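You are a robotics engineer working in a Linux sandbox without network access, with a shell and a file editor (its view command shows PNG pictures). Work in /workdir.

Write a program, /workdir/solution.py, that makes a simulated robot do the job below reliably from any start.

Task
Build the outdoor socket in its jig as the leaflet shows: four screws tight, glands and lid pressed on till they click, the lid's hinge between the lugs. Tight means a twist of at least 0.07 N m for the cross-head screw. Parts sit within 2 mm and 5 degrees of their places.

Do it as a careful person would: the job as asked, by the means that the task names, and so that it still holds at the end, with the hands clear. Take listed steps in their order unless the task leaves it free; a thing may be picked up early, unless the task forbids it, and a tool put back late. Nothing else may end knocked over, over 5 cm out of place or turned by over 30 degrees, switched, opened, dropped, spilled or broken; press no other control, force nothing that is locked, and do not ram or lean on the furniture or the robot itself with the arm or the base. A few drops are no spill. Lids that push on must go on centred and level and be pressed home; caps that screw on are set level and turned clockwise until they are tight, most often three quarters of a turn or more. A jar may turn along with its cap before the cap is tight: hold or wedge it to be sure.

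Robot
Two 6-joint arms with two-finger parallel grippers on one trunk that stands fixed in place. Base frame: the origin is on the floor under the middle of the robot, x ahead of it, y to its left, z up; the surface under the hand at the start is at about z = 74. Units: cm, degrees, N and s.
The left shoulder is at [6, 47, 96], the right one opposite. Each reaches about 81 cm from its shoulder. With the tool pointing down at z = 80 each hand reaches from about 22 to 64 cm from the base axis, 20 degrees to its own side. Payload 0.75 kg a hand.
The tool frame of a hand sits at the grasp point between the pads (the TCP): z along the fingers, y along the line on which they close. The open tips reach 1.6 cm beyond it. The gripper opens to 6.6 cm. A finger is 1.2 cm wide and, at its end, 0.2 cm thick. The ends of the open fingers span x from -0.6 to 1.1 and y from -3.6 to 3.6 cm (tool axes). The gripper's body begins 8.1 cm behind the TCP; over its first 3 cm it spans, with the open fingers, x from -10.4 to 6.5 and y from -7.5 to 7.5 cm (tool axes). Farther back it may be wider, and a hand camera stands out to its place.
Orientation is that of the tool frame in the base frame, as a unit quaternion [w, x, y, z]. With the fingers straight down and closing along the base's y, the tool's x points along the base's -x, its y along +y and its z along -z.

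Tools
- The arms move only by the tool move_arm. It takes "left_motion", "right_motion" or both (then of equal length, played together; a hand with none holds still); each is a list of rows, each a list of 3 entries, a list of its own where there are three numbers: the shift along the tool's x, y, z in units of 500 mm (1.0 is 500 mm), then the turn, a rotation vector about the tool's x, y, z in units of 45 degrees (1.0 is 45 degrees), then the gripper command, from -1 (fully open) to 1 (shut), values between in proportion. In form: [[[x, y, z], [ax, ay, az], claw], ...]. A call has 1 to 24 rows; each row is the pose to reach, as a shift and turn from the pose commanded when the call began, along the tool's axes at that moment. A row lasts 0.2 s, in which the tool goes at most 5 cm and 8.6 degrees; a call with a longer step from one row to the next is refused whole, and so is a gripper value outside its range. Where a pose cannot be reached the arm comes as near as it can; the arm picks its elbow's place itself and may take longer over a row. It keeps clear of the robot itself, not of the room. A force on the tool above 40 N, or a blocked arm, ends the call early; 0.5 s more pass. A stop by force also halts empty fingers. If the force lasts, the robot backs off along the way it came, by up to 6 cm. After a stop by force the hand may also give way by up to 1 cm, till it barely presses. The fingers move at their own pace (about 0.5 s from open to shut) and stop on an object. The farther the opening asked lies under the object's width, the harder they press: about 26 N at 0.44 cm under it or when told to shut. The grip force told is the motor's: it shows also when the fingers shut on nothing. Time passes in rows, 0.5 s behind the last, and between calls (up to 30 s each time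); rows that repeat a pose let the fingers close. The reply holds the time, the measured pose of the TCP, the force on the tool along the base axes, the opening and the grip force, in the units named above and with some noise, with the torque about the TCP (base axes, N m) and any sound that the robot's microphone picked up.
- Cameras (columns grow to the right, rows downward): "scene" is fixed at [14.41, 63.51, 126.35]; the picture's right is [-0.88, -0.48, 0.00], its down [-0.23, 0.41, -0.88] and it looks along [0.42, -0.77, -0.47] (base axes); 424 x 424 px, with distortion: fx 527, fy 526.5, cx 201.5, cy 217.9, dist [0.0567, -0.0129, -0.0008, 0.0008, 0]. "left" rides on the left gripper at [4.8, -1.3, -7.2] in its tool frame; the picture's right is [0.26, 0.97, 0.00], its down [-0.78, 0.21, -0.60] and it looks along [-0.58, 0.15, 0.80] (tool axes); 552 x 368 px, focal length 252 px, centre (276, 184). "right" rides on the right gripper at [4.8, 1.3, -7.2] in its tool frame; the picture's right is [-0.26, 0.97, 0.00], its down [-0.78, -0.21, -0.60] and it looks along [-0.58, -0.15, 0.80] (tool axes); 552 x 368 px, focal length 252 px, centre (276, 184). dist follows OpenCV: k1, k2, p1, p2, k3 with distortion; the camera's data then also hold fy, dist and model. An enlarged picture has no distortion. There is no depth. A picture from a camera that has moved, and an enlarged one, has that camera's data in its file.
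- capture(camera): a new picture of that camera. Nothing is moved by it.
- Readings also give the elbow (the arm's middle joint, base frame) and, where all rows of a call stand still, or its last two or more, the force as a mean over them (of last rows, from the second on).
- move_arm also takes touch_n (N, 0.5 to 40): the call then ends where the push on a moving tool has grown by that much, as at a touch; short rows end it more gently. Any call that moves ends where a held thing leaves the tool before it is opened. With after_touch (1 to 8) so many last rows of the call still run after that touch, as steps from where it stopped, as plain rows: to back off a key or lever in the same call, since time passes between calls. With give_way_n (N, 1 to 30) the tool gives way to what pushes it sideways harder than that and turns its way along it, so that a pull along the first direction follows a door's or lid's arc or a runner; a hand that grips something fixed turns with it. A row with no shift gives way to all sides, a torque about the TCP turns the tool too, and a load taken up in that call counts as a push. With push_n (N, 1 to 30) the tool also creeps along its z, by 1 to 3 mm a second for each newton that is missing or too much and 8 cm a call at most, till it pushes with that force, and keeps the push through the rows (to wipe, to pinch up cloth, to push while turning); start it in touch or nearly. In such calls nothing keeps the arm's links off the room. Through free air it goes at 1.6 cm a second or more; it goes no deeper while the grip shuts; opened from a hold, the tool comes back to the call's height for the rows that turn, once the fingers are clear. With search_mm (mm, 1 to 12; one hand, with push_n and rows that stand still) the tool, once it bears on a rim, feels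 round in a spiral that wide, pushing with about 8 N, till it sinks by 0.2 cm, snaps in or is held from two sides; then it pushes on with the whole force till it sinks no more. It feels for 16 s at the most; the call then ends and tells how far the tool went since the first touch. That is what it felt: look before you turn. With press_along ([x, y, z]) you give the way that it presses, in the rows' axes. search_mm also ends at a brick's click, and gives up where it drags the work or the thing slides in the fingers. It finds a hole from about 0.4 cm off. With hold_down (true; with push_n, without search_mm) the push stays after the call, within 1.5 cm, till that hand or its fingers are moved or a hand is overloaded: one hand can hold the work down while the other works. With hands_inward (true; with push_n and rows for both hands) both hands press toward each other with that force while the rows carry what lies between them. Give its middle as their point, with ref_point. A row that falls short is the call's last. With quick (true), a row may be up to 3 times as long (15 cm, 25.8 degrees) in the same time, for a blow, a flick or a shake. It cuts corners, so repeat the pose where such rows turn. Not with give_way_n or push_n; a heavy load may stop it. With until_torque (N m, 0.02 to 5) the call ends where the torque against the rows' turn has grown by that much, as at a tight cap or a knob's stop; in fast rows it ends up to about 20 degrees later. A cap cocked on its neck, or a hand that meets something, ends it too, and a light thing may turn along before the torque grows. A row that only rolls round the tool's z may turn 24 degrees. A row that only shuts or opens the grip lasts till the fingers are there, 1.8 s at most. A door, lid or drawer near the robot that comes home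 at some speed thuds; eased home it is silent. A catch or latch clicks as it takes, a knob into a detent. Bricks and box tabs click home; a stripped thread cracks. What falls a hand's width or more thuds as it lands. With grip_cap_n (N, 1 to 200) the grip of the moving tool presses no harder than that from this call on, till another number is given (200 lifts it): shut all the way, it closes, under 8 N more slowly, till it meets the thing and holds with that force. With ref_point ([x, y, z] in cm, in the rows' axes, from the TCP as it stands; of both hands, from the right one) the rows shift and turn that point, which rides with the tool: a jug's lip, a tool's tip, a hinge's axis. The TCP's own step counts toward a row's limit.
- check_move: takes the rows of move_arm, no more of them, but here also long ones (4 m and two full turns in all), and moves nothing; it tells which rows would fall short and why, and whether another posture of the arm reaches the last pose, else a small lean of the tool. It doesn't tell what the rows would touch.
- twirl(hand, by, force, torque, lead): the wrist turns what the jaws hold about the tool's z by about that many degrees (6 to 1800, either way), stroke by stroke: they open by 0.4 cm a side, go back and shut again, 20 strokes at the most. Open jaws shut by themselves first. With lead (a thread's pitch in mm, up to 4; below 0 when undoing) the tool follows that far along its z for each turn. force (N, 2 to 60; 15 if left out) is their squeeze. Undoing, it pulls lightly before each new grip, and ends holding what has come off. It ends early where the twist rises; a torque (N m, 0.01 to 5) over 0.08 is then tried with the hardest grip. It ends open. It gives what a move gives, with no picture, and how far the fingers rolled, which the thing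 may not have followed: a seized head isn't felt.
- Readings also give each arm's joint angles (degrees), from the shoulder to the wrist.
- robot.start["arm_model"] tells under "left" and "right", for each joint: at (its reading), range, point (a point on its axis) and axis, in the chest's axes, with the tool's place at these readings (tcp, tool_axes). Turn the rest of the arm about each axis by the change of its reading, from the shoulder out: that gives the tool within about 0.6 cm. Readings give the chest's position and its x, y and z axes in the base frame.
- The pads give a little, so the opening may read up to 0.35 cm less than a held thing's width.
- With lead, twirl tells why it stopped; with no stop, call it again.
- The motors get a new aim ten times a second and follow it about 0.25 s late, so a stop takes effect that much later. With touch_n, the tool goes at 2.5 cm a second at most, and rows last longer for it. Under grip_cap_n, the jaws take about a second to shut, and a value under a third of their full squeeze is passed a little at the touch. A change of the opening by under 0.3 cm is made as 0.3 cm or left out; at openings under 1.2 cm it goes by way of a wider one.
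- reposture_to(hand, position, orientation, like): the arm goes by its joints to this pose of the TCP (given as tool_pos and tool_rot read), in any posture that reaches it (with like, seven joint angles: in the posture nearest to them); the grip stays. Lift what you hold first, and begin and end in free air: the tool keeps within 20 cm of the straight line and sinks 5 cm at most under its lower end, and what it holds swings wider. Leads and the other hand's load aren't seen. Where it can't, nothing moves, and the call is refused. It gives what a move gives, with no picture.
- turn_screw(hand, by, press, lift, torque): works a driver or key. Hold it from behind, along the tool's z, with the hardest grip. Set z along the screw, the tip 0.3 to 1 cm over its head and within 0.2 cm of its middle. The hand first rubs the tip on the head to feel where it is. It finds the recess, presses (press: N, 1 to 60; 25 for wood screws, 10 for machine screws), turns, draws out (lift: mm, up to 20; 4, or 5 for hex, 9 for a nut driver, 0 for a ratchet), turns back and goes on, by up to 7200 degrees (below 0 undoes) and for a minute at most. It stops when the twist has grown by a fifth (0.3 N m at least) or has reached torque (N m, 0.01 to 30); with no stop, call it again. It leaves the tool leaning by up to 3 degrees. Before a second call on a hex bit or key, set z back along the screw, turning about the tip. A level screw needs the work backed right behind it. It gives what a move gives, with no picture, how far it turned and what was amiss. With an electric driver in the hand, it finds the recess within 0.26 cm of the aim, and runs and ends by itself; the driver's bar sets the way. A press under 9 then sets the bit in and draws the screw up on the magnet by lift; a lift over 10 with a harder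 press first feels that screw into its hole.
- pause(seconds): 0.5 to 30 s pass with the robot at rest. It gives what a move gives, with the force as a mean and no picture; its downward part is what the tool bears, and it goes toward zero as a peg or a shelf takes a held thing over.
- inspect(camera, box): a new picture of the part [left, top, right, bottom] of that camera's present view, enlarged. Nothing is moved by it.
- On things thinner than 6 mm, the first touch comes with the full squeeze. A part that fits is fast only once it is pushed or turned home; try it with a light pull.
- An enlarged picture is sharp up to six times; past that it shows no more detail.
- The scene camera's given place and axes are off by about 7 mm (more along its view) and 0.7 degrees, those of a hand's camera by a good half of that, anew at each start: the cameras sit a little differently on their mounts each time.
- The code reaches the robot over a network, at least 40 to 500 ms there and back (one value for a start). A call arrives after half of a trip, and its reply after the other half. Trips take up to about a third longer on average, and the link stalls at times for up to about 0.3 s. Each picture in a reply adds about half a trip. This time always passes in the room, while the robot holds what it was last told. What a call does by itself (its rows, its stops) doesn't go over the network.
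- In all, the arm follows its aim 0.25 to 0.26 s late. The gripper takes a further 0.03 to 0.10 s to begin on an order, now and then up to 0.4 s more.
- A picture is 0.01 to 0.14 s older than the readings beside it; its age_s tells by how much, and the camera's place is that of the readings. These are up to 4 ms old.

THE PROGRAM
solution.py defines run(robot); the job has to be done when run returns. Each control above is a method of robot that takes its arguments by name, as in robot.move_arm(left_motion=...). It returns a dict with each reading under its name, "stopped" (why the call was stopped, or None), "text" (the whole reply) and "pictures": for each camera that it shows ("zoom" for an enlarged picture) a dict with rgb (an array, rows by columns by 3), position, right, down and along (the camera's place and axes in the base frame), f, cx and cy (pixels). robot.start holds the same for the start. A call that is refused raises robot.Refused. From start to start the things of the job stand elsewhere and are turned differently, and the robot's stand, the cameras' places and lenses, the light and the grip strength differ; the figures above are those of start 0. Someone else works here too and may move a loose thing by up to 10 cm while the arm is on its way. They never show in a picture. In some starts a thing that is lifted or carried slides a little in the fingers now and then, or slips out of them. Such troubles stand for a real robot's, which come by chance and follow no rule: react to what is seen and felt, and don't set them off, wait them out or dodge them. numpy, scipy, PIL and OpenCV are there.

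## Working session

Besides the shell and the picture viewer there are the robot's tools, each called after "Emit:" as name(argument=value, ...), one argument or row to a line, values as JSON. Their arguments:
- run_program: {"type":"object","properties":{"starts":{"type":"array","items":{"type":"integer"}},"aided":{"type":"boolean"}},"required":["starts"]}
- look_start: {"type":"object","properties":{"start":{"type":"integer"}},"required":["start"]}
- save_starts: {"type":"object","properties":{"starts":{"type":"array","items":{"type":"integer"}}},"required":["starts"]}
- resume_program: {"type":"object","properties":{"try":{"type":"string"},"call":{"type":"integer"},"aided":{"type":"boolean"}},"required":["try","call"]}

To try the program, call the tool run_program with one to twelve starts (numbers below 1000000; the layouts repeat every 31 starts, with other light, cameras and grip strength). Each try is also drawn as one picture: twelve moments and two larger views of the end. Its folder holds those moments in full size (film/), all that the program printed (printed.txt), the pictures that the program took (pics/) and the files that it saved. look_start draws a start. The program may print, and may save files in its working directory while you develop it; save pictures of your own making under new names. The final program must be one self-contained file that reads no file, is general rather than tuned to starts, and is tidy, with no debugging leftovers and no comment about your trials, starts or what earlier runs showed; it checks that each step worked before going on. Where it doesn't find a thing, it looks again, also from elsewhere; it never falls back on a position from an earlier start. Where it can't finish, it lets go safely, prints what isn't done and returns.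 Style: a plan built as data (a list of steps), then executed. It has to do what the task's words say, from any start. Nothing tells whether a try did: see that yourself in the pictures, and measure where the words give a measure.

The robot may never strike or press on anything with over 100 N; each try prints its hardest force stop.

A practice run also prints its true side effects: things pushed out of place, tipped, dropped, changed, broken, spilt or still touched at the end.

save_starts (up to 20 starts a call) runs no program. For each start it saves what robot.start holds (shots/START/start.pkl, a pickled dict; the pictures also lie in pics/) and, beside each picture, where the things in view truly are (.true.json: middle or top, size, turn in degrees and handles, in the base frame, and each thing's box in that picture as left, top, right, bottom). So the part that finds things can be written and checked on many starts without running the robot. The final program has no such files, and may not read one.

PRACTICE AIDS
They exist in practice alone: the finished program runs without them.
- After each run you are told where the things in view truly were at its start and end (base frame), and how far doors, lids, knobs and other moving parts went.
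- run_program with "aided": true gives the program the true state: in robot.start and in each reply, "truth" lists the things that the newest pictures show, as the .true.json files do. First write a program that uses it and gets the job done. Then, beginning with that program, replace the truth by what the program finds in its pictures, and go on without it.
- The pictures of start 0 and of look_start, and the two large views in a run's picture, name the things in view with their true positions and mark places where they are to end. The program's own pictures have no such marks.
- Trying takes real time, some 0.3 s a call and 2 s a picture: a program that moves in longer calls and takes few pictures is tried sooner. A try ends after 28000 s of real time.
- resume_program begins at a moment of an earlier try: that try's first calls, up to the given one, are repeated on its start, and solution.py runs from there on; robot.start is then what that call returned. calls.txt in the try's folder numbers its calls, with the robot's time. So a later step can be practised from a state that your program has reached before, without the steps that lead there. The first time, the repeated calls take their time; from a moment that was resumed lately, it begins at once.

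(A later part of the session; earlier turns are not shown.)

Emit:
run_program(
  starts=[356,357,358,359,360,361,362,363,364,365,366,367],
  aided=false,
)

```text
start 356: the program ran to its end; ended at 1795 s after 989 calls; force stops 0; side effects: none; picture: runs/089_start356/film.png
truly, at the start (base frame, cm): large socket box middle [34.5, 2.6, 76.5], turned 46.0 degrees; terminal strip middle [56.9, 0.4, 74.7], turned 47.0 degrees; large gasket middle [44.5, 13.0, 75.4], turned -90.0 degrees; large socket insert middle [64.0, 25.3, 76.2], turned 179.0 degrees; large cable gland middle [41.9, -30.4, 75.5], turned 57.0 degrees; large cable gland middle [37.9, -36.4, 75.5], turned 57.0 degrees; cross-head screw middle [39.4, -26.6, 75.2], turned 57.0 degrees; cross-head screw middle [37.4, -29.6, 75.2], turned 57.0 degrees; cross-head screw middle [35.4, -32.6, 75.2], turned 57.0 degrees; cross-head screw middle [33.4, -35.6, 75.2], turned 57.0 degrees; large socket lid middle [55.0, 16.0, 74.6], turned 122.0 degrees; electric cross screwdriver middle [58.1, -29.1, 89.9], turned -88.0 degrees; gasket rest middle [44.5, 13.0, 74.6], turned -90.0 degrees; way bar (green end pushed in: it drives in; red: o middle [57.6, -29.1, 84.8], slid to 0.5 (shut -0.5, open 0.5); screw stand middle [38.2, -32.4, 74.6], turned -123.0 degrees; cross screwdriver middle [58.4, -37.4, 84.1], turned -89.0 degrees
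truly, at the end (base frame, cm): large socket box middle [50.4, -15.0, 77.9], turned -90.0 degrees; terminal strip middle [50.3, -15.0, 76.4], turned -179.0 degrees; large gasket middle [50.4, -15.0, 80.5], turned 0.0 degrees; large socket insert middle [50.5, -15.0, 79.9], turned -90.0 degrees; large cable gland middle [50.4, -11.7, 77.3], turned 180.0 degrees; large cable gland middle [50.4, -18.3, 77.3], turned -180.0 degrees; cross-head screw middle [52.7, -12.7, 80.4], turned 101.0 degrees; cross-head screw middle [52.7, -17.3, 80.4], turned 169.0 degrees; cross-head screw middle [48.1, -12.7, 80.4], turned -66.0 degrees; cross-head screw middle [48.1, -17.3, 80.4], turned 44.0 degrees; large socket lid middle [50.4, -15.0, 81.6], turned -91.0 degrees; spring clip middle [45.4, 33.4, 77.7], turned -90.0 degrees; screw stand middle [38.3, -32.2, 74.6], turned -124.0 degrees; spring clip middle [45.4, 37.8, 77.7], turned -90.0 degrees; electric cross screwdriver middle [58.3, -28.9, 89.9], turned -95.0 degrees; pillar thumb nut middle [45.4, 42.2, 76.7], turned 90.0 degrees
truly, parts that move: way bar (green end pushed in: it drives in; red: o slides from -5 (shut) to 5 (open) mm: 5 at the start, 5 to 5 on the way, 5 at the end; electric cross screwdriver shaft turns from 0 (shut) to 360 (open) degrees: -0 at the start, -9612.6 to 0.1 on the way, -9612.4 at the end
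Trying to lay the terminal strip into its pocket: the terminal strip slipped out of the fingers
The socket is built.

start 357: the program ran to its end; ended at 1618 s after 975 calls; force stops 0; side effects: none; picture: runs/089_start357/film.png
truly, at the start (base frame, cm): large socket box middle [30.8, 3.9, 76.5], turned 41.0 degrees; terminal strip middle [50.5, 17.2, 74.7], turned -91.0 degrees; large gasket middle [38.2, 30.4, 75.4], turned -73.0 degrees; large socket insert middle [59.6, -10.0, 76.2], turned 35.0 degrees; large cable gland middle [43.3, -19.3, 75.5], turned 69.0 degrees; large cable gland middle [40.7, -26.1, 75.5], turned 69.0 degrees; large socket lid middle [55.9, 9.5, 74.6], turned 80.0 degrees; gasket rest middle [38.2, 30.4, 74.6], turned -73.0 degrees; spring clip middle [45.4, 43.4, 77.7], turned -90.0 degrees; electric cross screwdriver middle [58.6, -22.7, 89.9], turned -78.0 degrees; screw stand middle [40.1, -22.1, 74.6], turned -111.0 degrees; terminal cover middle [55.9, 39.5, 75.0], turned -90.0 degrees; way bar (green end pushed in: it drives in; red: o middle [58.2, -22.7, 84.8], slid to 0.5 (shut -0.5, open 0.5); spring clip middle [45.4, 47.8, 77.7], turned -90.0 degrees; cross screwdriver middle [60.5, -30.8, 84.1], turned -78.0 degrees; peg strip middle [45.4, 50.0, 75.1], turned -90.0 degrees
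truly, at the end (base frame, cm): large socket box middle [50.4, -5.1, 77.9], turned -90.0 degrees; terminal strip middle [50.4, -5.0, 76.4], turned -180.0 degrees; large gasket middle [50.4, -5.0, 80.5], turned 180.0 degrees; large socket insert middle [50.5, -5.1, 79.9], turned -90.0 degrees; large cable gland middle [50.4, -1.8, 77.3], turned 0.0 degrees; large cable gland middle [50.4, -8.3, 77.3], turned -180.0 degrees; cross-head screw middle [52.7, -2.8, 80.4], turned -74.0 degrees; cross-head screw middle [52.7, -7.3, 80.4], turned -147.0 degrees; cross-head screw middle [48.1, -2.8, 80.4], turned 123.0 degrees; cross-head screw middle [48.1, -7.3, 80.4], turned 126.0 degrees; large socket lid middle [50.4, -5.1, 81.6], turned -89.0 degrees; gasket rest middle [38.1, 30.4, 74.6], turned -73.0 degrees; screw stand middle [40.2, -21.9, 74.6], turned -112.0 degrees; electric cross screwdriver middle [58.9, -22.3, 89.9], turned -86.0 degrees; spring clip middle [45.4, 43.4, 77.7], turned -90.0 degrees; spring clip middle [45.4, 47.8, 77.7], turned -90.0 degrees
truly, parts that move: way bar (green end pushed in: it drives in; red: o slides from -5 (shut) to 5 (open) mm: 5 at the start, 5 to 5 on the way, 5 at the end; electric cross screwdriver shaft turns from 0 (shut) to 360 (open) degrees: -0 at the start, -9513.6 to -0 on the way, -9511.5 at the end
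The socket is built.

start 358: the program ran to its end; ended at 1638 s after 971 calls; force stops 0; side effects: none; picture: runs/089_start358/film.png
truly, at the start (base frame, cm): large socket box middle [37.1, 7.0, 76.5], turned 173.0 degrees; terminal strip middle [36.1, -5.3, 74.7], turned -89.0 degrees; large gasket middle [38.3, 21.4, 75.4], turned -92.0 degrees; large socket insert middle [25.8, 16.9, 76.2], turned 119.0 degrees; large cable gland middle [42.1, -23.5, 75.5], turned 86.0 degrees; large cable gland middle [41.6, -30.7, 75.5], turned 86.0 degrees; large socket lid middle [52.8, 19.8, 74.6], turned 173.0 degrees; gasket rest middle [38.3, 21.4, 74.6], turned -92.0 degrees; screw stand middle [39.8, -27.1, 74.6], turned -94.0 degrees; electric cross screwdriver middle [63.1, -25.4, 89.9], turned -110.0 degrees; spring clip middle [45.4, 43.4, 77.7], turned -90.0 degrees; cross screwdriver middle [60.3, -33.2, 84.1], turned -110.0 degrees; way bar (green end pushed in: it drives in; red: o middle [62.6, -25.2, 84.8], slid to 0.5 (shut -0.5, open 0.5); spring clip middle [45.4, 47.8, 77.7], turned -90.0 degrees; terminal cover middle [55.9, 39.5, 75.0], turned -90.0 degrees
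truly, at the end (base frame, cm): large socket box middle [50.4, -5.0, 77.9], turned 90.0 degrees; terminal strip middle [50.4, -5.1, 76.4], turned 0.0 degrees; large gasket middle [50.4, -5.0, 80.5], turned -90.0 degrees; large socket insert middle [50.5, -5.0, 79.9], turned -90.0 degrees; large cable gland middle [50.4, -1.8, 77.3], turned 0.0 degrees; large cable gland middle [50.4, -8.3, 77.3], turned -180.0 degrees; cross-head screw middle [52.7, -2.8, 80.4], turned 177.0 degrees; cross-head screw middle [52.7, -7.3, 80.4], turned -161.0 degrees; cross-head screw middle [48.1, -2.8, 80.4], turned 152.0 degrees; cross-head screw middle [48.1, -7.3, 80.4], turned 60.0 degrees; large socket lid middle [50.4, -5.0, 81.6], turned -90.0 degrees; screw stand middle [39.7, -27.1, 74.6], turned -94.0 degrees; gasket rest middle [38.3, 21.5, 74.6], turned -92.0 degrees; spring clip middle [45.4, 43.4, 77.7], turned -90.0 degrees; spring clip middle [45.4, 47.8, 77.7], turned -90.0 degrees; cross screwdriver middle [60.2, -33.4, 84.1], turned -109.0 degrees
truly, parts that move: way bar (green end pushed in: it drives in; red: o slides from -5 (shut) to 5 (open) mm: 5 at the start, 5 to 5 on the way, 5 at the end; electric cross screwdriver shaft turns from 0 (shut) to 360 (open) degrees: -0 at the start, -9976.1 to -0 on the way, -9975.8 at the end
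The socket is built.

start 359: the program ran to its end; ended at 1567 s after 972 calls; force stops 0; side effects: none; picture: runs/089_start359/film.png
truly, at the start (base frame, cm): large socket box middle [41.2, 9.0, 76.5], turned 131.0 degrees; terminal strip middle [38.4, -3.5, 74.7], turned 76.0 degrees; large gasket middle [44.5, 32.6, 75.4], turned -95.0 degrees; large socket insert middle [36.5, -11.1, 76.2], turned 169.0 degrees; large cable gland middle [45.9, -25.0, 75.5], turned 96.0 degrees; large cable gland middle [46.6, -32.2, 75.5], turned 96.0 degrees; cross-head screw middle [41.6, -23.6, 75.2], turned 96.0 degrees; cross-head screw middle [41.9, -27.2, 75.2], turned 96.0 degrees; large socket lid middle [46.6, 22.0, 74.6], turned 105.0 degrees; electric cross screwdriver middle [60.5, -20.8, 89.9], turned -88.0 degrees; screw stand middle [44.3, -28.9, 74.6], turned -84.0 degrees; way bar (green end pushed in: it drives in; red: o middle [60.0, -20.8, 84.8], slid to 0.5 (shut -0.5, open 0.5); cross screwdriver middle [60.8, -29.1, 84.1], turned -88.0 degrees; electric cross screwdriver shaft middle [60.5, -20.8, 79.5], turned to -0.0 degrees (shut 0.0, open 360.0); gasket rest middle [44.5, 32.6, 74.6], turned -95.0 degrees; tool block middle [60.7, -25.0, 77.5], turned -88.0 degrees
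truly, at the end (base frame, cm): large socket box middle [50.4, -5.0, 77.9], turned 90.0 degrees; terminal strip middle [50.4, -5.0, 76.4], turned 0.0 degrees; large gasket middle [50.4, -5.0, 80.5], turned 180.0 degrees; large socket insert middle [50.5, -5.0, 79.9], turned -90.0 degrees; large cable gland middle [50.4, -1.7, 77.3], turned 0.0 degrees; large cable gland middle [50.4, -8.3, 77.3], turned 0.0 degrees; cross-head screw middle [52.7, -2.7, 80.4], turned -161.0 degrees; cross-head screw middle [52.7, -7.3, 80.4], turned -119.0 degrees; cross-head screw middle [48.1, -2.7, 80.4], turned 171.0 degrees; cross-head screw middle [48.1, -7.3, 80.4], turned 178.0 degrees; large socket lid middle [50.4, -5.0, 81.6], turned -90.0 degrees; screw stand middle [43.9, -28.6, 74.6], turned -86.0 degrees; spring clip middle [45.4, 43.4, 77.7], turned -90.0 degrees; gasket rest middle [44.4, 32.7, 74.6], turned -95.0 degrees; electric cross screwdriver middle [60.7, -20.5, 89.9], turned -88.0 degrees; spring clip middle [45.4, 47.8, 77.7], turned -90.0 degrees
truly, parts that move: way bar (green end pushed in: it drives in; red: o slides from -5 (shut) to 5 (open) mm: 5 at the start, 5 to 5 on the way, 5 at the end; electric cross screwdriver shaft turns from 0 (shut) to 360 (open) degrees: -0 at the start, -9465.1 to 0.9 on the way, -9465.1 at the end
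Trying to lay the gasket on the box: the gasket slipped out of the fingers
The socket is built.

start 360: the program ran to its end; ended at 1753 s after 1018 calls; force stops 0; side effects: none; picture: runs/089_start360/film.png
truly, at the start (base frame, cm): large socket box middle [39.6, 9.2, 76.5], turned 72.0 degrees; terminal strip middle [50.0, 10.8, 74.7], turned -69.0 degrees; large gasket middle [43.9, 32.4, 75.4], turned -105.0 degrees; large socket insert middle [34.0, -5.7, 76.2], turned 160.0 degrees; large cable gland middle [45.4, -20.5, 75.5], turned 60.0 degrees; large cable gland middle [41.9, -26.7, 75.5], turned 60.0 degrees; cross-head screw middle [42.7, -16.8, 75.2], turned 60.0 degrees; cross-head screw middle [40.9, -20.0, 75.2], turned 60.0 degrees; cross-head screw middle [39.1, -23.1, 75.2], turned 60.0 degrees; cross-head screw middle [37.3, -26.2, 75.2], turned 60.0 degrees; large socket lid middle [61.8, 6.3, 74.6], turned -27.0 degrees; electric cross screwdriver middle [60.0, -21.7, 89.9], turned -86.0 degrees; screw stand middle [41.9, -22.7, 74.6], turned -120.0 degrees; way bar (green end pushed in: it drives in; red: o middle [59.5, -21.7, 84.8], slid to 0.5 (shut -0.5, open 0.5); cross screwdriver middle [60.8, -30.0, 84.1], turned -86.0 degrees; tool block middle [60.4, -25.9, 77.5], turned -86.0 degrees
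truly, at the end (base frame, cm): large socket box middle [50.4, -5.0, 77.9], turned 90.0 degrees; terminal strip middle [50.4, -5.1, 76.4], turned 179.0 degrees; large gasket middle [50.4, -5.0, 80.5], turned 90.0 degrees; large socket insert middle [50.5, -5.0, 79.9], turned -90.0 degrees; large cable gland middle [50.4, -1.8, 77.3], turned 0.0 degrees; large cable gland middle [50.4, -8.3, 77.3], turned 180.0 degrees; cross-head screw middle [52.7, -2.8, 80.4], turned -71.0 degrees; cross-head screw middle [52.7, -7.3, 80.4], turned -147.0 degrees; cross-head screw middle [48.2, -2.8, 80.4], turned 117.0 degrees; cross-head screw middle [48.1, -7.3, 80.4], turned 29.0 degrees; large socket lid middle [50.4, -5.0, 81.6], turned -90.0 degrees; screw stand middle [42.0, -22.5, 74.6], turned -120.0 degrees; spring clip middle [45.4, 43.4, 77.7], turned -90.0 degrees; gasket rest middle [43.8, 32.3, 74.6], turned -105.0 degrees; electric cross screwdriver middle [59.8, -21.9, 89.9], turned -84.0 degrees; spring clip middle [45.4, 47.8, 77.7], turned -90.0 degrees
truly, parts that move: way bar (green end pushed in: it drives in; red: o slides from -5 (shut) to 5 (open) mm: 5 at the start, 5 to 5 on the way, 5 at the end; electric cross screwdriver shaft turns from 0 (shut) to 360 (open) degrees: -0 at the start, -23292.5 to -0 on the way, -23292.5 at the end
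Trying to drive screw 3 tight: screw 3 did not run in tight
The socket is built.

start 361: the program ran to its end; ended at 1593 s after 998 calls; force stops 0; side effects: none; picture: runs/089_start361/film.png
truly, at the start (base frame, cm): large socket box middle [45.0, 11.1, 76.5], turned -150.0 degrees; terminal strip middle [51.6, -14.2, 74.7], turned 73.0 degrees; large gasket middle [43.1, 26.4, 75.4], turned -70.0 degrees; large socket insert middle [55.5, 6.8, 76.2], turned 149.0 degrees; large cable gland middle [37.7, -15.7, 75.5], turned 89.0 degrees; large cable gland middle [37.5, -22.9, 75.5], turned 89.0 degrees; cross-head screw middle [33.6, -13.7, 75.2], turned 89.0 degrees; cross-head screw middle [33.5, -17.3, 75.2], turned 89.0 degrees; cross-head screw middle [33.4, -20.9, 75.2], turned 89.0 degrees; cross-head screw middle [33.3, -24.5, 75.2], turned 89.0 degrees; large socket lid middle [55.0, 16.7, 74.6], turned 153.0 degrees; screw stand middle [35.6, -19.3, 74.6], turned -91.0 degrees; electric cross screwdriver middle [60.8, -23.6, 89.9], turned -90.0 degrees; way bar (green end pushed in: it drives in; red: o middle [60.3, -23.6, 84.8], slid to 0.5 (shut -0.5, open 0.5); electric cross screwdriver shaft middle [60.9, -23.6, 79.5], turned to -0.0 degrees (shut 0.0, open 360.0); cross screwdriver middle [60.9, -31.9, 84.1], turned -90.0 degrees
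truly, at the end (base frame, cm): large socket box middle [50.4, -5.0, 77.9], turned 90.0 degrees; terminal strip middle [50.4, -4.9, 76.4], turned 0.0 degrees; large gasket middle [50.4, -5.0, 80.5], turned 180.0 degrees; large socket insert middle [50.5, -5.0, 79.9], turned -90.0 degrees; large cable gland middle [50.4, -1.7, 77.3], turned -180.0 degrees; large cable gland middle [50.4, -8.2, 77.3], turned 0.0 degrees; cross-head screw middle [52.7, -2.7, 80.4], turned -24.0 degrees; cross-head screw middle [52.7, -7.3, 80.4], turned -154.0 degrees; cross-head screw middle [48.1, -2.7, 80.4], turned 116.0 degrees; cross-head screw middle [48.2, -7.3, 80.4], turned 53.0 degrees; large socket lid middle [50.4, -5.0, 81.6], turned -90.0 degrees; screw stand middle [35.6, -18.9, 74.6], turned -92.0 degrees; gasket rest middle [43.0, 26.5, 74.6], turned -70.0 degrees; spring clip middle [45.4, 43.4, 77.7], turned -90.0 degrees; electric cross screwdriver middle [60.5, -23.4, 89.9], turned -90.0 degrees; spring clip middle [45.4, 47.8, 77.7], turned -90.0 degrees
truly, parts that move: way bar (green end pushed in: it drives in; red: o slides from -5 (shut) to 5 (open) mm: 5 at the start, 5 to 5 on the way, 5 at the end; electric cross screwdriver shaft turns from 0 (shut) to 360 (open) degrees: -0 at the start, -9430.8 to 0.1 on the way, -9429.7 at the end
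Trying to press in the right gland: the right gland slipped out of the fingers
Trying to lay the gasket on the box: the gasket slipped out of the fingers
The socket is built.

start 362: the program ran to its end; ended at 1412 s after 874 calls; force stops 0; side effects: none; picture: runs/089_start362/film.png
truly, at the start (base frame, cm): large socket box middle [31.8, -1.4, 76.5], turned 115.0 degrees; terminal strip middle [32.6, 13.7, 74.7], turned 153.0 degrees; large gasket middle [46.1, 27.3, 75.4], turned -121.0 degrees; large socket insert middle [48.7, 7.6, 76.2], turned -157.0 degrees; large cable gland middle [35.5, -18.9, 75.5], turned 114.0 degrees; large cable gland middle [38.4, -25.5, 75.5], turned 114.0 degrees; cross-head screw middle [30.9, -19.0, 75.2], turned 114.0 degrees; cross-head screw middle [32.4, -22.3, 75.2], turned 114.0 degrees; cross-head screw middle [33.8, -25.6, 75.2], turned 114.0 degrees; cross-head screw middle [35.3, -28.9, 75.2], turned 114.0 degrees; large socket lid middle [49.8, 16.6, 74.6], turned 2.0 degrees; electric cross screwdriver middle [58.4, -20.4, 89.9], turned -87.0 degrees; screw stand middle [35.2, -23.1, 74.6], turned -66.0 degrees; way bar (green end pushed in: it drives in; red: o middle [57.9, -20.4, 84.8], slid to 0.5 (shut -0.5, open 0.5); cross screwdriver middle [58.9, -28.7, 84.1], turned -87.0 degrees; gasket rest middle [46.1, 27.3, 74.6], turned -121.0 degrees
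truly, at the end (base frame, cm): large socket box middle [50.4, -5.0, 77.9], turned -90.0 degrees; terminal strip middle [50.4, -5.0, 76.4], turned 0.0 degrees; large gasket middle [50.4, -5.0, 80.5], turned 90.0 degrees; large socket insert middle [50.5, -5.0, 79.9], turned -90.0 degrees; large cable gland middle [50.5, -1.7, 77.3], turned 180.0 degrees; large cable gland middle [50.4, -8.2, 77.3], turned 0.0 degrees; cross-head screw middle [52.7, -2.7, 80.4], turned -50.0 degrees; cross-head screw middle [52.7, -7.3, 80.4], turned 87.0 degrees; cross-head screw middle [48.2, -2.7, 80.4], turned 16.0 degrees; cross-head screw middle [48.2, -7.3, 80.4], turned 92.0 degrees; large socket lid middle [50.4, -5.0, 81.6], turned -90.0 degrees; screw stand middle [35.2, -22.7, 74.6], turned -67.0 degrees; spring clip middle [45.4, 43.4, 77.7], turned -90.0 degrees; electric cross screwdriver middle [58.7, -20.2, 89.9], turned -74.0 degrees; cross screwdriver middle [58.9, -28.7, 84.1], turned -87.0 degrees; gasket rest middle [46.1, 27.3, 74.6], turned -121.0 degrees
truly, parts that move: way bar (green end pushed in: it drives in; red: o slides from -5 (shut) to 5 (open) mm: 5 at the start, 5 to 5 on the way, 5 at the end; electric cross screwdriver shaft turns from 0 (shut) to 360 (open) degrees: -0 at the start, -9737.1 to 0.9 on the way, -9737.1 at the end
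The socket is built.

start 363: the program ran to its end; ended at 1998 s after 1109 calls; force stops 0; side effects: none; picture: runs/089_start363/film.png
truly, at the start (base frame, cm): large socket box middle [34.4, 4.1, 76.5], turned 102.0 degrees; terminal strip middle [56.1, 9.0, 74.7], turned -132.0 degrees; large gasket middle [53.9, 27.9, 75.4], turned -68.0 degrees; large socket insert middle [30.8, 19.7, 76.2], turned -6.0 degrees; large cable gland middle [48.4, -23.5, 75.5], turned 96.0 degrees; large cable gland middle [49.1, -30.7, 75.5], turned 96.0 degrees; cross-head screw middle [44.0, -22.2, 75.2], turned 96.0 degrees; cross-head screw middle [44.4, -25.7, 75.2], turned 96.0 degrees; cross-head screw middle [44.8, -29.3, 75.2], turned 96.0 degrees; cross-head screw middle [45.1, -32.9, 75.2], turned 96.0 degrees; large socket lid middle [47.2, 10.1, 74.6], turned 146.0 degrees; electric cross screwdriver middle [60.4, -20.2, 89.9], turned -99.0 degrees; cross screwdriver middle [59.1, -28.5, 84.1], turned -99.0 degrees; way bar (green end pushed in: it drives in; red: o middle [59.9, -20.1, 84.8], slid to 0.5 (shut -0.5, open 0.5); screw stand middle [46.8, -27.4, 74.6], turned -84.0 degrees; gasket rest middle [53.9, 27.9, 74.6], turned -68.0 degrees
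truly, at the end (base frame, cm): large socket box middle [50.4, -5.0, 77.9], turned -90.0 degrees; terminal strip middle [50.4, -5.0, 76.4], turned 180.0 degrees; large gasket middle [50.4, -5.0, 80.5], turned -90.0 degrees; large socket insert middle [50.5, -5.0, 79.9], turned -90.0 degrees; large cable gland middle [50.4, -1.8, 77.3], turned 180.0 degrees; large cable gland middle [50.4, -8.3, 77.3], turned 0.0 degrees; cross-head screw middle [52.7, -2.8, 80.4], turned -162.0 degrees; cross-head screw middle [52.7, -7.3, 80.4], turned -92.0 degrees; cross-head screw middle [48.1, -2.8, 80.4], turned 152.0 degrees; cross-head screw middle [48.1, -7.3, 80.4], turned -143.0 degrees; large socket lid middle [50.4, -5.0, 81.6], turned -90.0 degrees; spring clip middle [45.4, 43.4, 77.7], turned -90.0 degrees; screw stand middle [46.8, -27.1, 74.6], turned -84.0 degrees; cross screwdriver middle [59.1, -28.5, 84.1], turned -99.0 degrees; spring clip middle [45.4, 47.8, 77.7], turned -90.0 degrees; electric cross screwdriver middle [60.5, -20.0, 89.9], turned -84.0 degrees
truly, parts that move: way bar (green end pushed in: it drives in; red: o slides from -5 (shut) to 5 (open) mm: 5 at the start, 5 to 5 on the way, 5 at the end; electric cross screwdriver shaft turns from 0 (shut) to 360 (open) degrees: -0 at the start, -9602.7 to 1.7 on the way, -9602.7 at the end
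Trying to lay the gasket on the box: the gasket slipped out of the fingers
The socket is built.

start 364: the program ran to its end; ended at 1675 s after 981 calls; force stops 0; side effects: none; picture: runs/089_start364/film.png
truly, at the start (base frame, cm): large socket box middle [38.0, -3.5, 76.5], turned 160.0 degrees; terminal strip middle [58.1, 21.1, 74.7], turned 126.0 degrees; large gasket middle [47.7, 23.5, 75.4], turned -129.0 degrees; large socket insert middle [63.2, 0.2, 76.2], turned -86.0 degrees; large cable gland middle [45.8, -23.0, 75.5], turned 73.0 degrees; large cable gland middle [43.6, -29.9, 75.5], turned 73.0 degrees; cross-head screw middle [42.3, -20.0, 75.2], turned 73.0 degrees; cross-head screw middle [41.2, -23.5, 75.2], turned 73.0 degrees; cross-head screw middle [40.2, -26.9, 75.2], turned 73.0 degrees; cross-head screw middle [39.1, -30.4, 75.2], turned 73.0 degrees; large socket lid middle [63.5, 11.0, 74.6], turned 27.0 degrees; electric cross screwdriver middle [58.7, -20.0, 89.9], turned -78.0 degrees; way bar (green end pushed in: it drives in; red: o middle [58.3, -20.1, 84.8], slid to 0.5 (shut -0.5, open 0.5); cross screwdriver middle [60.5, -28.1, 84.1], turned -78.0 degrees; screw stand middle [42.8, -26.0, 74.6], turned -107.0 degrees; electric cross screwdriver shaft middle [58.8, -20.0, 79.5], turned to -0.0 degrees (shut 0.0, open 360.0)
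truly, at the end (base frame, cm): large socket box middle [50.5, -5.0, 77.9], turned 90.0 degrees; terminal strip middle [50.5, -5.0, 76.4], turned -180.0 degrees; large gasket middle [50.4, -5.0, 80.5], turned 90.0 degrees; large socket insert middle [50.5, -5.0, 79.9], turned -90.0 degrees; large cable gland middle [50.4, -1.7, 77.3], turned 0.0 degrees; large cable gland middle [50.5, -8.3, 77.3], turned -180.0 degrees; cross-head screw middle [52.7, -2.7, 80.4], turned 160.0 degrees; cross-head screw middle [52.7, -7.3, 80.4], turned -166.0 degrees; cross-head screw middle [48.2, -2.7, 80.4], turned 131.0 degrees; cross-head screw middle [48.2, -7.3, 80.4], turned 126.0 degrees; large socket lid middle [50.4, -5.0, 81.6], turned -89.0 degrees; screw stand middle [42.9, -25.8, 74.6], turned -108.0 degrees; electric cross screwdriver middle [58.8, -19.9, 89.9], turned -67.0 degrees; spring clip middle [45.4, 43.4, 77.7], turned -90.0 degrees; cross screwdriver middle [60.6, -28.1, 84.1], turned -78.0 degrees; gasket rest middle [47.7, 23.5, 74.6], turned -129.0 degrees
truly, parts that move: way bar (green end pushed in: it drives in; red: o slides from -5 (shut) to 5 (open) mm: 5 at the start, 5 to 5 on the way, 5 at the end; electric cross screwdriver shaft turns from 0 (shut) to 360 (open) degrees: -0 at the start, -9811.1 to 1.6 on the way, -9811.1 at the end
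Trying to press in the left gland: the left gland did not click
The socket is built.

start 365: the program ran to its end; ended at 2832 s after 1699 calls; force stops 0; side effects: none; picture: runs/089_start365/film.png
truly, at the start (base frame, cm): large socket box middle [46.6, 11.9, 76.5], turned -10.0 degrees; terminal strip middle [35.6, 23.0, 74.7], turned 101.0 degrees; large gasket middle [50.1, 31.1, 75.4], turned -114.0 degrees; large socket insert middle [39.1, 1.5, 76.2], turned -15.0 degrees; large cable gland middle [46.9, -26.5, 75.5], turned 66.0 degrees; large cable gland middle [44.0, -33.1, 75.5], turned 66.0 degrees; cross-head screw middle [43.8, -23.1, 75.2], turned 66.0 degrees; cross-head screw middle [42.4, -26.4, 75.2], turned 66.0 degrees; cross-head screw middle [40.9, -29.7, 75.2], turned 66.0 degrees; cross-head screw middle [39.4, -33.0, 75.2], turned 66.0 degrees; large socket lid middle [56.2, 14.8, 74.6], turned -116.0 degrees; electric cross screwdriver middle [58.3, -21.3, 89.9], turned -91.0 degrees; way bar (green end pushed in: it drives in; red: o middle [57.8, -21.3, 84.8], slid to 0.5 (shut -0.5, open 0.5); screw stand middle [43.6, -29.0, 74.6], turned -114.0 degrees; cross screwdriver middle [58.2, -29.7, 84.1], turned -91.0 degrees; electric cross screwdriver shaft middle [58.3, -21.3, 79.5], turned to -0.0 degrees (shut 0.0, open 360.0)
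truly, at the end (base frame, cm): large socket box middle [50.5, -4.9, 77.9], turned -90.0 degrees; terminal strip middle [50.4, -4.9, 76.4], turned 0.0 degrees; large gasket middle [50.4, -5.0, 80.5], turned -90.0 degrees; large socket insert middle [50.6, -5.0, 79.9], turned -90.0 degrees; large cable gland middle [50.5, -1.7, 77.3], turned 0.0 degrees; large cable gland middle [50.5, -8.2, 77.3], turned 179.0 degrees; cross-head screw middle [48.2, -2.7, 80.8], turned -94.0 degrees; large socket lid middle [56.2, 14.8, 74.6], turned -116.0 degrees; electric cross screwdriver shaft middle [48.4, -21.7, 83.1], turned to -9760.8 degrees (shut 0.0, open 360.0); screw stand middle [43.6, -28.9, 74.6], turned -115.0 degrees; way bar (green end pushed in: it drives in; red: o middle [53.8, -21.8, 83.6], slid to 0.5 (shut -0.5, open 0.5); spring clip middle [45.4, 43.4, 77.7], turned -90.0 degrees; cross screwdriver middle [58.1, -29.8, 84.1], turned -91.0 degrees; spring clip middle [45.4, 47.8, 77.7], turned -90.0 degrees; gasket rest middle [50.0, 31.1, 74.6], turned -114.0 degrees; pillar thumb nut middle [45.4, 52.2, 76.7], turned 90.0 degrees
truly, parts that move: way bar (green end pushed in: it drives in; red: o slides from -5 (shut) to 5 (open) mm: 5 at the start, 5 to 5 on the way, 5 at the end; electric cross screwdriver shaft turns from 0 (shut) to 360 (open) degrees: -0 at the start, -9760.8 to 3.9 on the way, -9760.8 at the end
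Trying to set the box into the jig: the box slipped out of the fingers
Trying to set the box into the jig: the box slipped out of the fingers
Trying to press in the right gland: the right arm fell short of a pose
Trying to lay the gasket on the box: the gasket slipped out of the fingers
Trying to set the insert on the gasket: the insert slipped out of the fingers
Trying to stand screw 2 in its hole: the screw 2 slipped out of the fingers
Trying to stand screw 2 in its hole: screw 2 does not go into its hole
Trying to stand screw 2 in its hole: the screw 2 slipped out of the fingers
Trying to drive screw 3 tight: screw 3 did not run in tight
Trying to drive screw 3 tight: screw 3 did not run in tight
Trying to drive screw 3 tight: screw 3 did not run in tight
Trying to drive screw 3 tight: screw 3 did not run in tight
Trying to drive screw 3 tight: screw 3 did not run in tight
Trying to drive screw 3 tight: screw 3 did not run in tight
Trying to drive screw 3 tight: screw 3 did not run in tight
Trying to drive screw 3 tight: screw 3 did not run in tight
Trying to drive screw 3 tight: screw 3 did not run in tight
Trying to drive screw 3 tight: screw 3 did not run in tight
Not done: drive screw 3 tight; put the driver back; press the lid on; take the hands clear

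start 366: the program ran to its end; ended at 1655 s after 1018 calls; force stops 0; side effects: none; picture: runs/089_start366/film.png
truly, at the start (base frame, cm): large socket box middle [51.8, 9.0, 76.5], turned -174.0 degrees; terminal strip middle [60.3, 31.5, 74.7], turned 93.0 degrees; large gasket middle [44.5, 21.1, 75.4], turned -106.0 degrees; large socket insert middle [41.5, -3.8, 76.2], turned -93.0 degrees; large cable gland middle [49.1, -19.0, 75.5], turned 74.0 degrees; large cable gland middle [47.0, -25.9, 75.5], turned 74.0 degrees; cross-head screw middle [45.5, -16.1, 75.2], turned 74.0 degrees; cross-head screw middle [44.5, -19.6, 75.2], turned 74.0 degrees; cross-head screw middle [43.5, -23.0, 75.2], turned 74.0 degrees; cross-head screw middle [42.5, -26.5, 75.2], turned 74.0 degrees; large socket lid middle [63.4, 8.3, 74.6], turned 158.0 degrees; gasket rest middle [44.5, 21.1, 74.6], turned -106.0 degrees; electric cross screwdriver middle [62.5, -26.0, 89.9], turned -91.0 degrees; screw stand middle [46.1, -22.0, 74.6], turned -106.0 degrees; way bar (green end pushed in: it drives in; red: o middle [62.0, -25.9, 84.8], slid to 0.5 (shut -0.5, open 0.5); cross screwdriver middle [62.5, -34.3, 84.1], turned -91.0 degrees
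truly, at the end (base frame, cm): large socket box middle [55.4, -5.0, 77.9], turned -90.0 degrees; terminal strip middle [55.4, -5.0, 76.4], turned 0.0 degrees; large gasket middle [55.5, -5.0, 80.5], turned 90.0 degrees; large socket insert middle [55.6, -5.0, 79.9], turned -90.0 degrees; large cable gland middle [55.5, -1.7, 77.3], turned 0.0 degrees; large cable gland middle [55.4, -8.3, 77.3], turned 0.0 degrees; cross-head screw middle [57.7, -2.7, 80.4], turned -70.0 degrees; cross-head screw middle [57.7, -7.3, 80.4], turned -131.0 degrees; cross-head screw middle [53.2, -2.7, 80.4], turned 177.0 degrees; cross-head screw middle [53.2, -7.3, 80.4], turned -166.0 degrees; large socket lid middle [55.4, -5.0, 81.6], turned -89.0 degrees; gasket rest middle [44.5, 21.0, 74.6], turned -106.0 degrees; screw stand middle [45.9, -22.0, 74.6], turned -107.0 degrees; electric cross screwdriver middle [62.5, -25.9, 89.9], turned -91.0 degrees; spring clip middle [50.4, 43.4, 77.7], turned -90.0 degrees; cross screwdriver middle [62.5, -34.3, 84.1], turned -90.0 degrees
truly, parts that move: way bar (green end pushed in: it drives in; red: o slides from -5 (shut) to 5 (open) mm: 5 at the start, 5 to 5 on the way, 5 at the end; electric cross screwdriver shaft turns from 0 (shut) to 360 (open) degrees: -0 at the start, -9550.2 to -0 on the way, -9550.2 at the end
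Trying to press the lid on: the jig does not show
The socket is built.

start 367: the program ran to its end; ended at 1535 s after 907 calls; force stops 0; side effects: none; picture: runs/089_start367/film.png
truly, at the start (base frame, cm): large socket box middle [38.6, 6.7, 76.5], turned -140.0 degrees; terminal strip middle [49.4, 5.5, 74.7], turned 113.0 degrees; large gasket middle [37.8, 28.8, 75.4], turned -76.0 degrees; large socket insert middle [41.8, -9.6, 76.2], turned 94.0 degrees; large cable gland middle [40.0, -22.8, 75.5], turned 121.0 degrees; large cable gland middle [43.8, -28.9, 75.5], turned 121.0 degrees; cross-head screw middle [35.5, -23.4, 75.2], turned 121.0 degrees; large socket lid middle [54.7, 20.7, 74.6], turned -95.0 degrees; electric cross screwdriver middle [59.9, -24.1, 89.9], turned -84.0 degrees; screw stand middle [40.2, -27.0, 74.6], turned -59.0 degrees; way bar (green end pushed in: it drives in; red: o middle [59.4, -24.1, 84.8], slid to 0.5 (shut -0.5, open 0.5); gasket rest middle [37.8, 28.8, 74.6], turned -76.0 degrees; cross screwdriver middle [60.9, -32.4, 84.1], turned -84.0 degrees
truly, at the end (base frame, cm): large socket box middle [50.4, -5.0, 77.9], turned -90.0 degrees; terminal strip middle [50.4, -4.9, 76.4], turned 0.0 degrees; large gasket middle [50.4, -5.0, 80.5], turned -180.0 degrees; large socket insert middle [50.5, -5.0, 79.9], turned -90.0 degrees; large cable gland middle [50.4, -1.7, 77.3], turned 0.0 degrees; large cable gland middle [50.4, -8.2, 77.3], turned 0.0 degrees; cross-head screw middle [52.7, -2.7, 80.4], turned 176.0 degrees; cross-head screw middle [52.7, -7.2, 80.4], turned 116.0 degrees; cross-head screw middle [48.2, -2.7, 80.4], turned 67.0 degrees; cross-head screw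 middle [48.2, -7.2, 80.4], turned 113.0 degrees; large socket lid middle [50.4, -5.0, 81.6], turned -90.0 degrees; gasket rest middle [37.8, 28.9, 74.6], turned -77.0 degrees; screw stand middle [40.1, -27.0, 74.6], turned -58.0 degrees; spring clip middle [45.4, 43.4, 77.7], turned -90.0 degrees; electric cross screwdriver middle [59.7, -24.1, 89.9], turned -76.0 degrees; spring clip middle [45.4, 47.8, 77.7], turned -90.0 degrees
truly, parts that move: way bar (green end pushed in: it drives in; red: o slides from -5 (shut) to 5 (open) mm: 5 at the start, 5 to 5 on the way, 5 at the end; electric cross screwdriver shaft turns from 0 (shut) to 360 (open) degrees: -0 at the start, -9825.1 to -0 on the way, -9825.1 at the end
Trying to press in the right gland: the right arm fell short of a pose
The socket is built.
```

View /workdir/runs/089_start365/film.png

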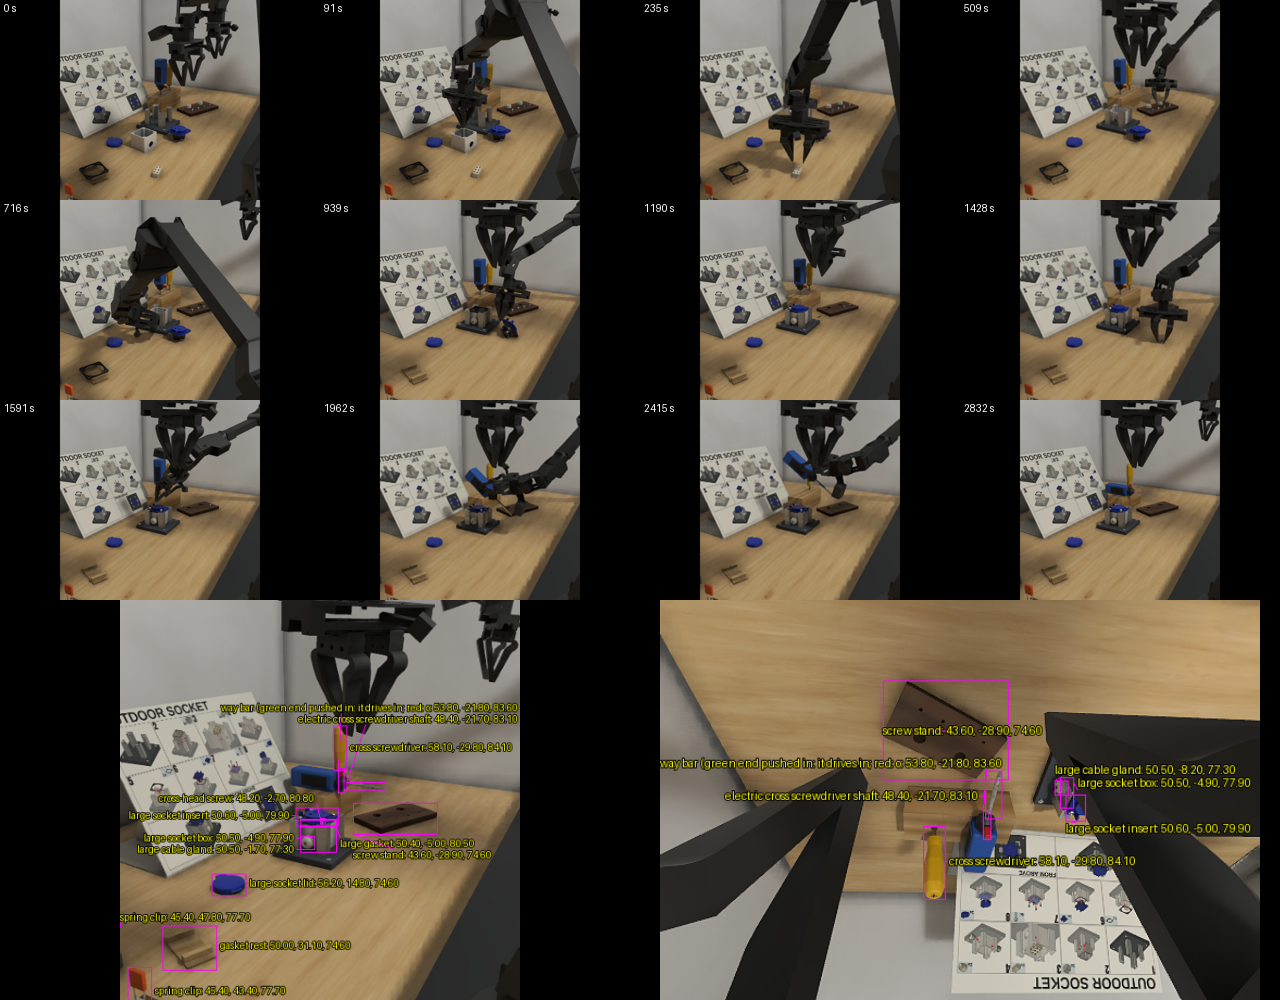

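```bash
cd /workdir; ls runs/089_start365 runs/089_start365/film; ls runs/089_start365/pics | wc -l; ls runs/089_start365/pics | tail -8; head -c 600 runs/089_start365/calls.txt; echo; tail -150 runs/089_start365/calls.txt | cut -c1-160 | tail -90; cat src/83_driver.py | sed -n 1,75p
```

```text
runs/089_start365:
calls.txt
film
film.png
pics
printed.txt
solution.py

runs/089_start365/film:
00_0s.png
01_91s.png
02_235s.png
03_509s.png
04_716s.png
05_939s.png
06_1190s.png
07_1428s.png
08_1591s.png
09_1962s.png
10_2415s.png
11_2832s.png
814
985_zoom.json
985_zoom.png
986_zoom.json
986_zoom.png
993_zoom.json
993_zoom.png
994_zoom.json
994_zoom.png
1 1.8 s check_move
2 5.3 s move_arm
3 5.4 s check_move
4 7.4 s move_arm
5 7.5 s inspect
6 7.6 s check_move
7 10.4 s move_arm
8 10.5 s inspect
9 10.7 s check_move
10 14.7 s move_arm
11 14.7 s inspect
12 14.9 s check_move
13 16.3 s move_arm
14 16.4 s inspect
15 17.0 s inspect
16 17.4 s check_move
17 18.8 s move_arm
18 18.8 s inspect
19 19.2 s check_move
20 22.9 s move_arm
21 23.0 s check_move
22 26.4 s move_arm
23 26.5 s inspect
24 26.8 s check_move
25 31.8 s move_arm
26 31.8 s check_move
27 35.8 s move_arm
28 35.9 s inspect
29 36.1 s inspect
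30 37.3 s inspect
31 39.5 s inspect
32 42.4 s inspect
1610 2694.0 s move_arm
1611 2696.4 s move_arm
1612 2698.8 s move_arm
1613 2700.0 s move_arm
1614 2701.2 s move_arm
1615 2702.3 s move_arm
1616 2703.5 s move_arm
1617 2706.1 s move_arm
1618 2708.5 s move_arm
1619 2710.9 s move_arm
1620 2713.3 s move_arm
1621 2715.7 s move_arm
1622 2718.1 s move_arm
1623 2719.2 s move_arm
1624 2720.4 s move_arm
1625 2721.6 s move_arm
1626 2722.8 s move_arm
1627 2724.0 s move_arm
1628 2726.5 s move_arm
1629 2729.1 s move_arm
1630 2731.7 s move_arm
1631 2734.1 s move_arm
1632 2735.3 s move_arm
1633 2736.5 s move_arm
1634 2737.6 s move_arm
1635 2738.8 s move_arm
1636 2740.0 s move_arm
1637 2742.6 s move_arm
1638 2743.8 s move_arm
1639 2745.0 s move_arm
1640 2746.1 s move_arm
1641 2747.3 s move_arm
1642 2748.5 s move_arm
1643 2752.1 s move_arm
1644 2754.9 s move_arm
1645 2757.7 s move_arm
1646 2760.6 s move_arm
1647 2763.4 s move_arm
1648 2766.2 s move_arm
1649 2768.9 s move_arm
1650 2771.7 s move_arm
1651 2773.3 s move_arm
1652 2775.3 s move_arm
1653 2778.1 s move_arm
1654 2778.2 s check_move
1655 2781.4 s move_arm
1656 2781.4 s inspect
1657 2782.1 s inspect
1658 2782.3 s check_move
1659 2784.1 s move_arm
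1660 2784.2 s inspect
1661 2784.8 s inspect
1662 2785.0 s check_move
1663 2786.8 s move_arm
1664 2786.8 s inspect
1665 2787.6 s inspect
1666 2787.8 s check_move
1667 2790.0 s move_arm
1668 2790.0 s inspect
1669 2790.7 s inspect
1670 2790.9 s inspect
1671 2791.6 s inspect
1672 2794.9 s move_arm
1673 2795.0 s inspect
1674 2795.7 s inspect
1675 2797.0 s move_arm
1676 2798.2 s move_arm
1677 2799.4 s move_arm
1678 2800.6 s move_arm
1679 2801.7 s move_arm
1680 2802.9 s move_arm
1681 2804.1 s move_arm
1682 2805.3 s move_arm
1683 2806.5 s move_arm
1684 2807.7 s move_arm
1685 2808.8 s move_arm
1686 2810.0 s move_arm
1687 2811.2 s move_arm
1688 2812.4 s move_arm
1689 2813.6 s move_arm
1690 2814.8 s move_arm
1691 2815.9 s move_arm
1692 2817.1 s move_arm
1693 2818.3 s move_arm
1694 2819.7 s move_arm
1695 2821.5 s move_arm
1696 2824.0 s move_arm
1697 2824.2 s check_move
1698 2828.1 s move_arm
1699 2831.9 s move_arm

# ---------------------------------------------------------------- the electric driver

DRIVER_GRIPS = [Grip(4.2, 6.0, z, heading, 82, True, 0.4, 0, z / 10 + abs(heading) / 5)
                for z in (15.5, 17, 18.5) for heading in (0, -4, 4, -8, 8, -12, 12)]
DRIVER_WEIGHT = 4.0
RAKE_TILTS = (0, 15, -15)


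class Driving(Hands):
    """Works the electric driver.  The hand holds it from the side, so that its camera sees the bit."""

    def comfort(self, arm, poses, opening, obstacles):
        """How much room the joints and the hand have in these tool poses; below 0 if they will not do."""
        way = arm.through(poses)
        if way is None:
            return -9.0
        return min(min(3.0, (arm.leeway(q) - 2) / 4, (abs(q[4]) - 15) / 8,
                       self.room(self.balls(arm, q, opening, False), obstacles)) for q in way)

    def take_driver(self, height=0.0):
        """Takes the driver out of its block, holding it at least so far from its tip."""
        driver = self.driver

        def poses(grip):
            T = driver.T @ grip.T
            return [T @ pose(-Z * 7), T, pose(Z * 8.5) @ T]

        def merit(arm, grip):
            return self.comfort(arm, poses(grip), grip.opening, self.placed(driver)) - grip.cost

        self.search([driver])
        driver.put(driver.T @ turned(Z * 180 * (driver.T[0, 0] < 0)))      # its two sides look much alike
        arm = min(self.arms, key=lambda arm: norm(arm.shoulder - driver.middle))
        ways = [grip for grip in DRIVER_GRIPS if grip.T[2, 3] > height]
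        grip = max(ways, key=lambda grip: merit(arm, grip))
        self.open_hand(arm, grip.opening)
        self.travel(arm, *poses(grip))
        if not self.locate(arm, driver, 1.0, 16):
            self.park(arm)
            driver.hold([(self.block, pose(Z * BORE_DEPTH))])
            driver.put(None)
            raise Trouble('the driver is not where it was')
        grip = max(ways, key=lambda grip: merit(arm, grip))
        driver.hold([])
        for back in (5, 3.2):
            arm.go(driver.T @ grip.T @ pose(-Z * back), rest=2)
            self.locate(arm, driver, 0.2)
        T = driver.T @ grip.T
        arm.settle(T, T[:3, 2], within=0.12, depth=0.12)
        tool = arm.T
        arm.jaws(0)
        arm.held, arm.grip, arm.grasped = driver, inv(tool) @ driver.T, arm.width
        arm.sag += arm.give(arm.q, -Z * DRIVER_WEIGHT, TIP)
        arm.go(pose(Z * 8.5) @ tool, step=0.5, rest=2)
        self.regard(arm, 0.3, 5)
        return arm

    def stance(self, arm, tip, stroke=np.zeros(3), headings=range(-80, 81, 10), tilts=(0,)):
        """The driver's pose on that point in which the arm has most room, also after a stroke; and that room."""
        def rated(heading, tilt):
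            T = flat(*tip, heading) @ turned(Y * tilt)
            poses = [pose(shift) @ T @ inv(arm.grip) for shift in (Z * 3, Z * 0, stroke)]
            skew = 1.5 * ((heading - np.median(headings)) / np.ptp(headings)) ** 2 + abs(tilt) / 100
            return T, self.comfort(arm, poses, arm.width, obstacles) - skew

        obstacles = self.placed()
        return max(itertools.starmap(rated, itertools.product(headings, tilts)), key=lambda way: way[1])

    def parking(self, arm):
        if arm.held is not self.driver:
            return super().parking(arm)
        return self.stance(arm, (52, -42 * arm.sign, 95))[0] @ inv(arm.grip)

    @staticmethod
```

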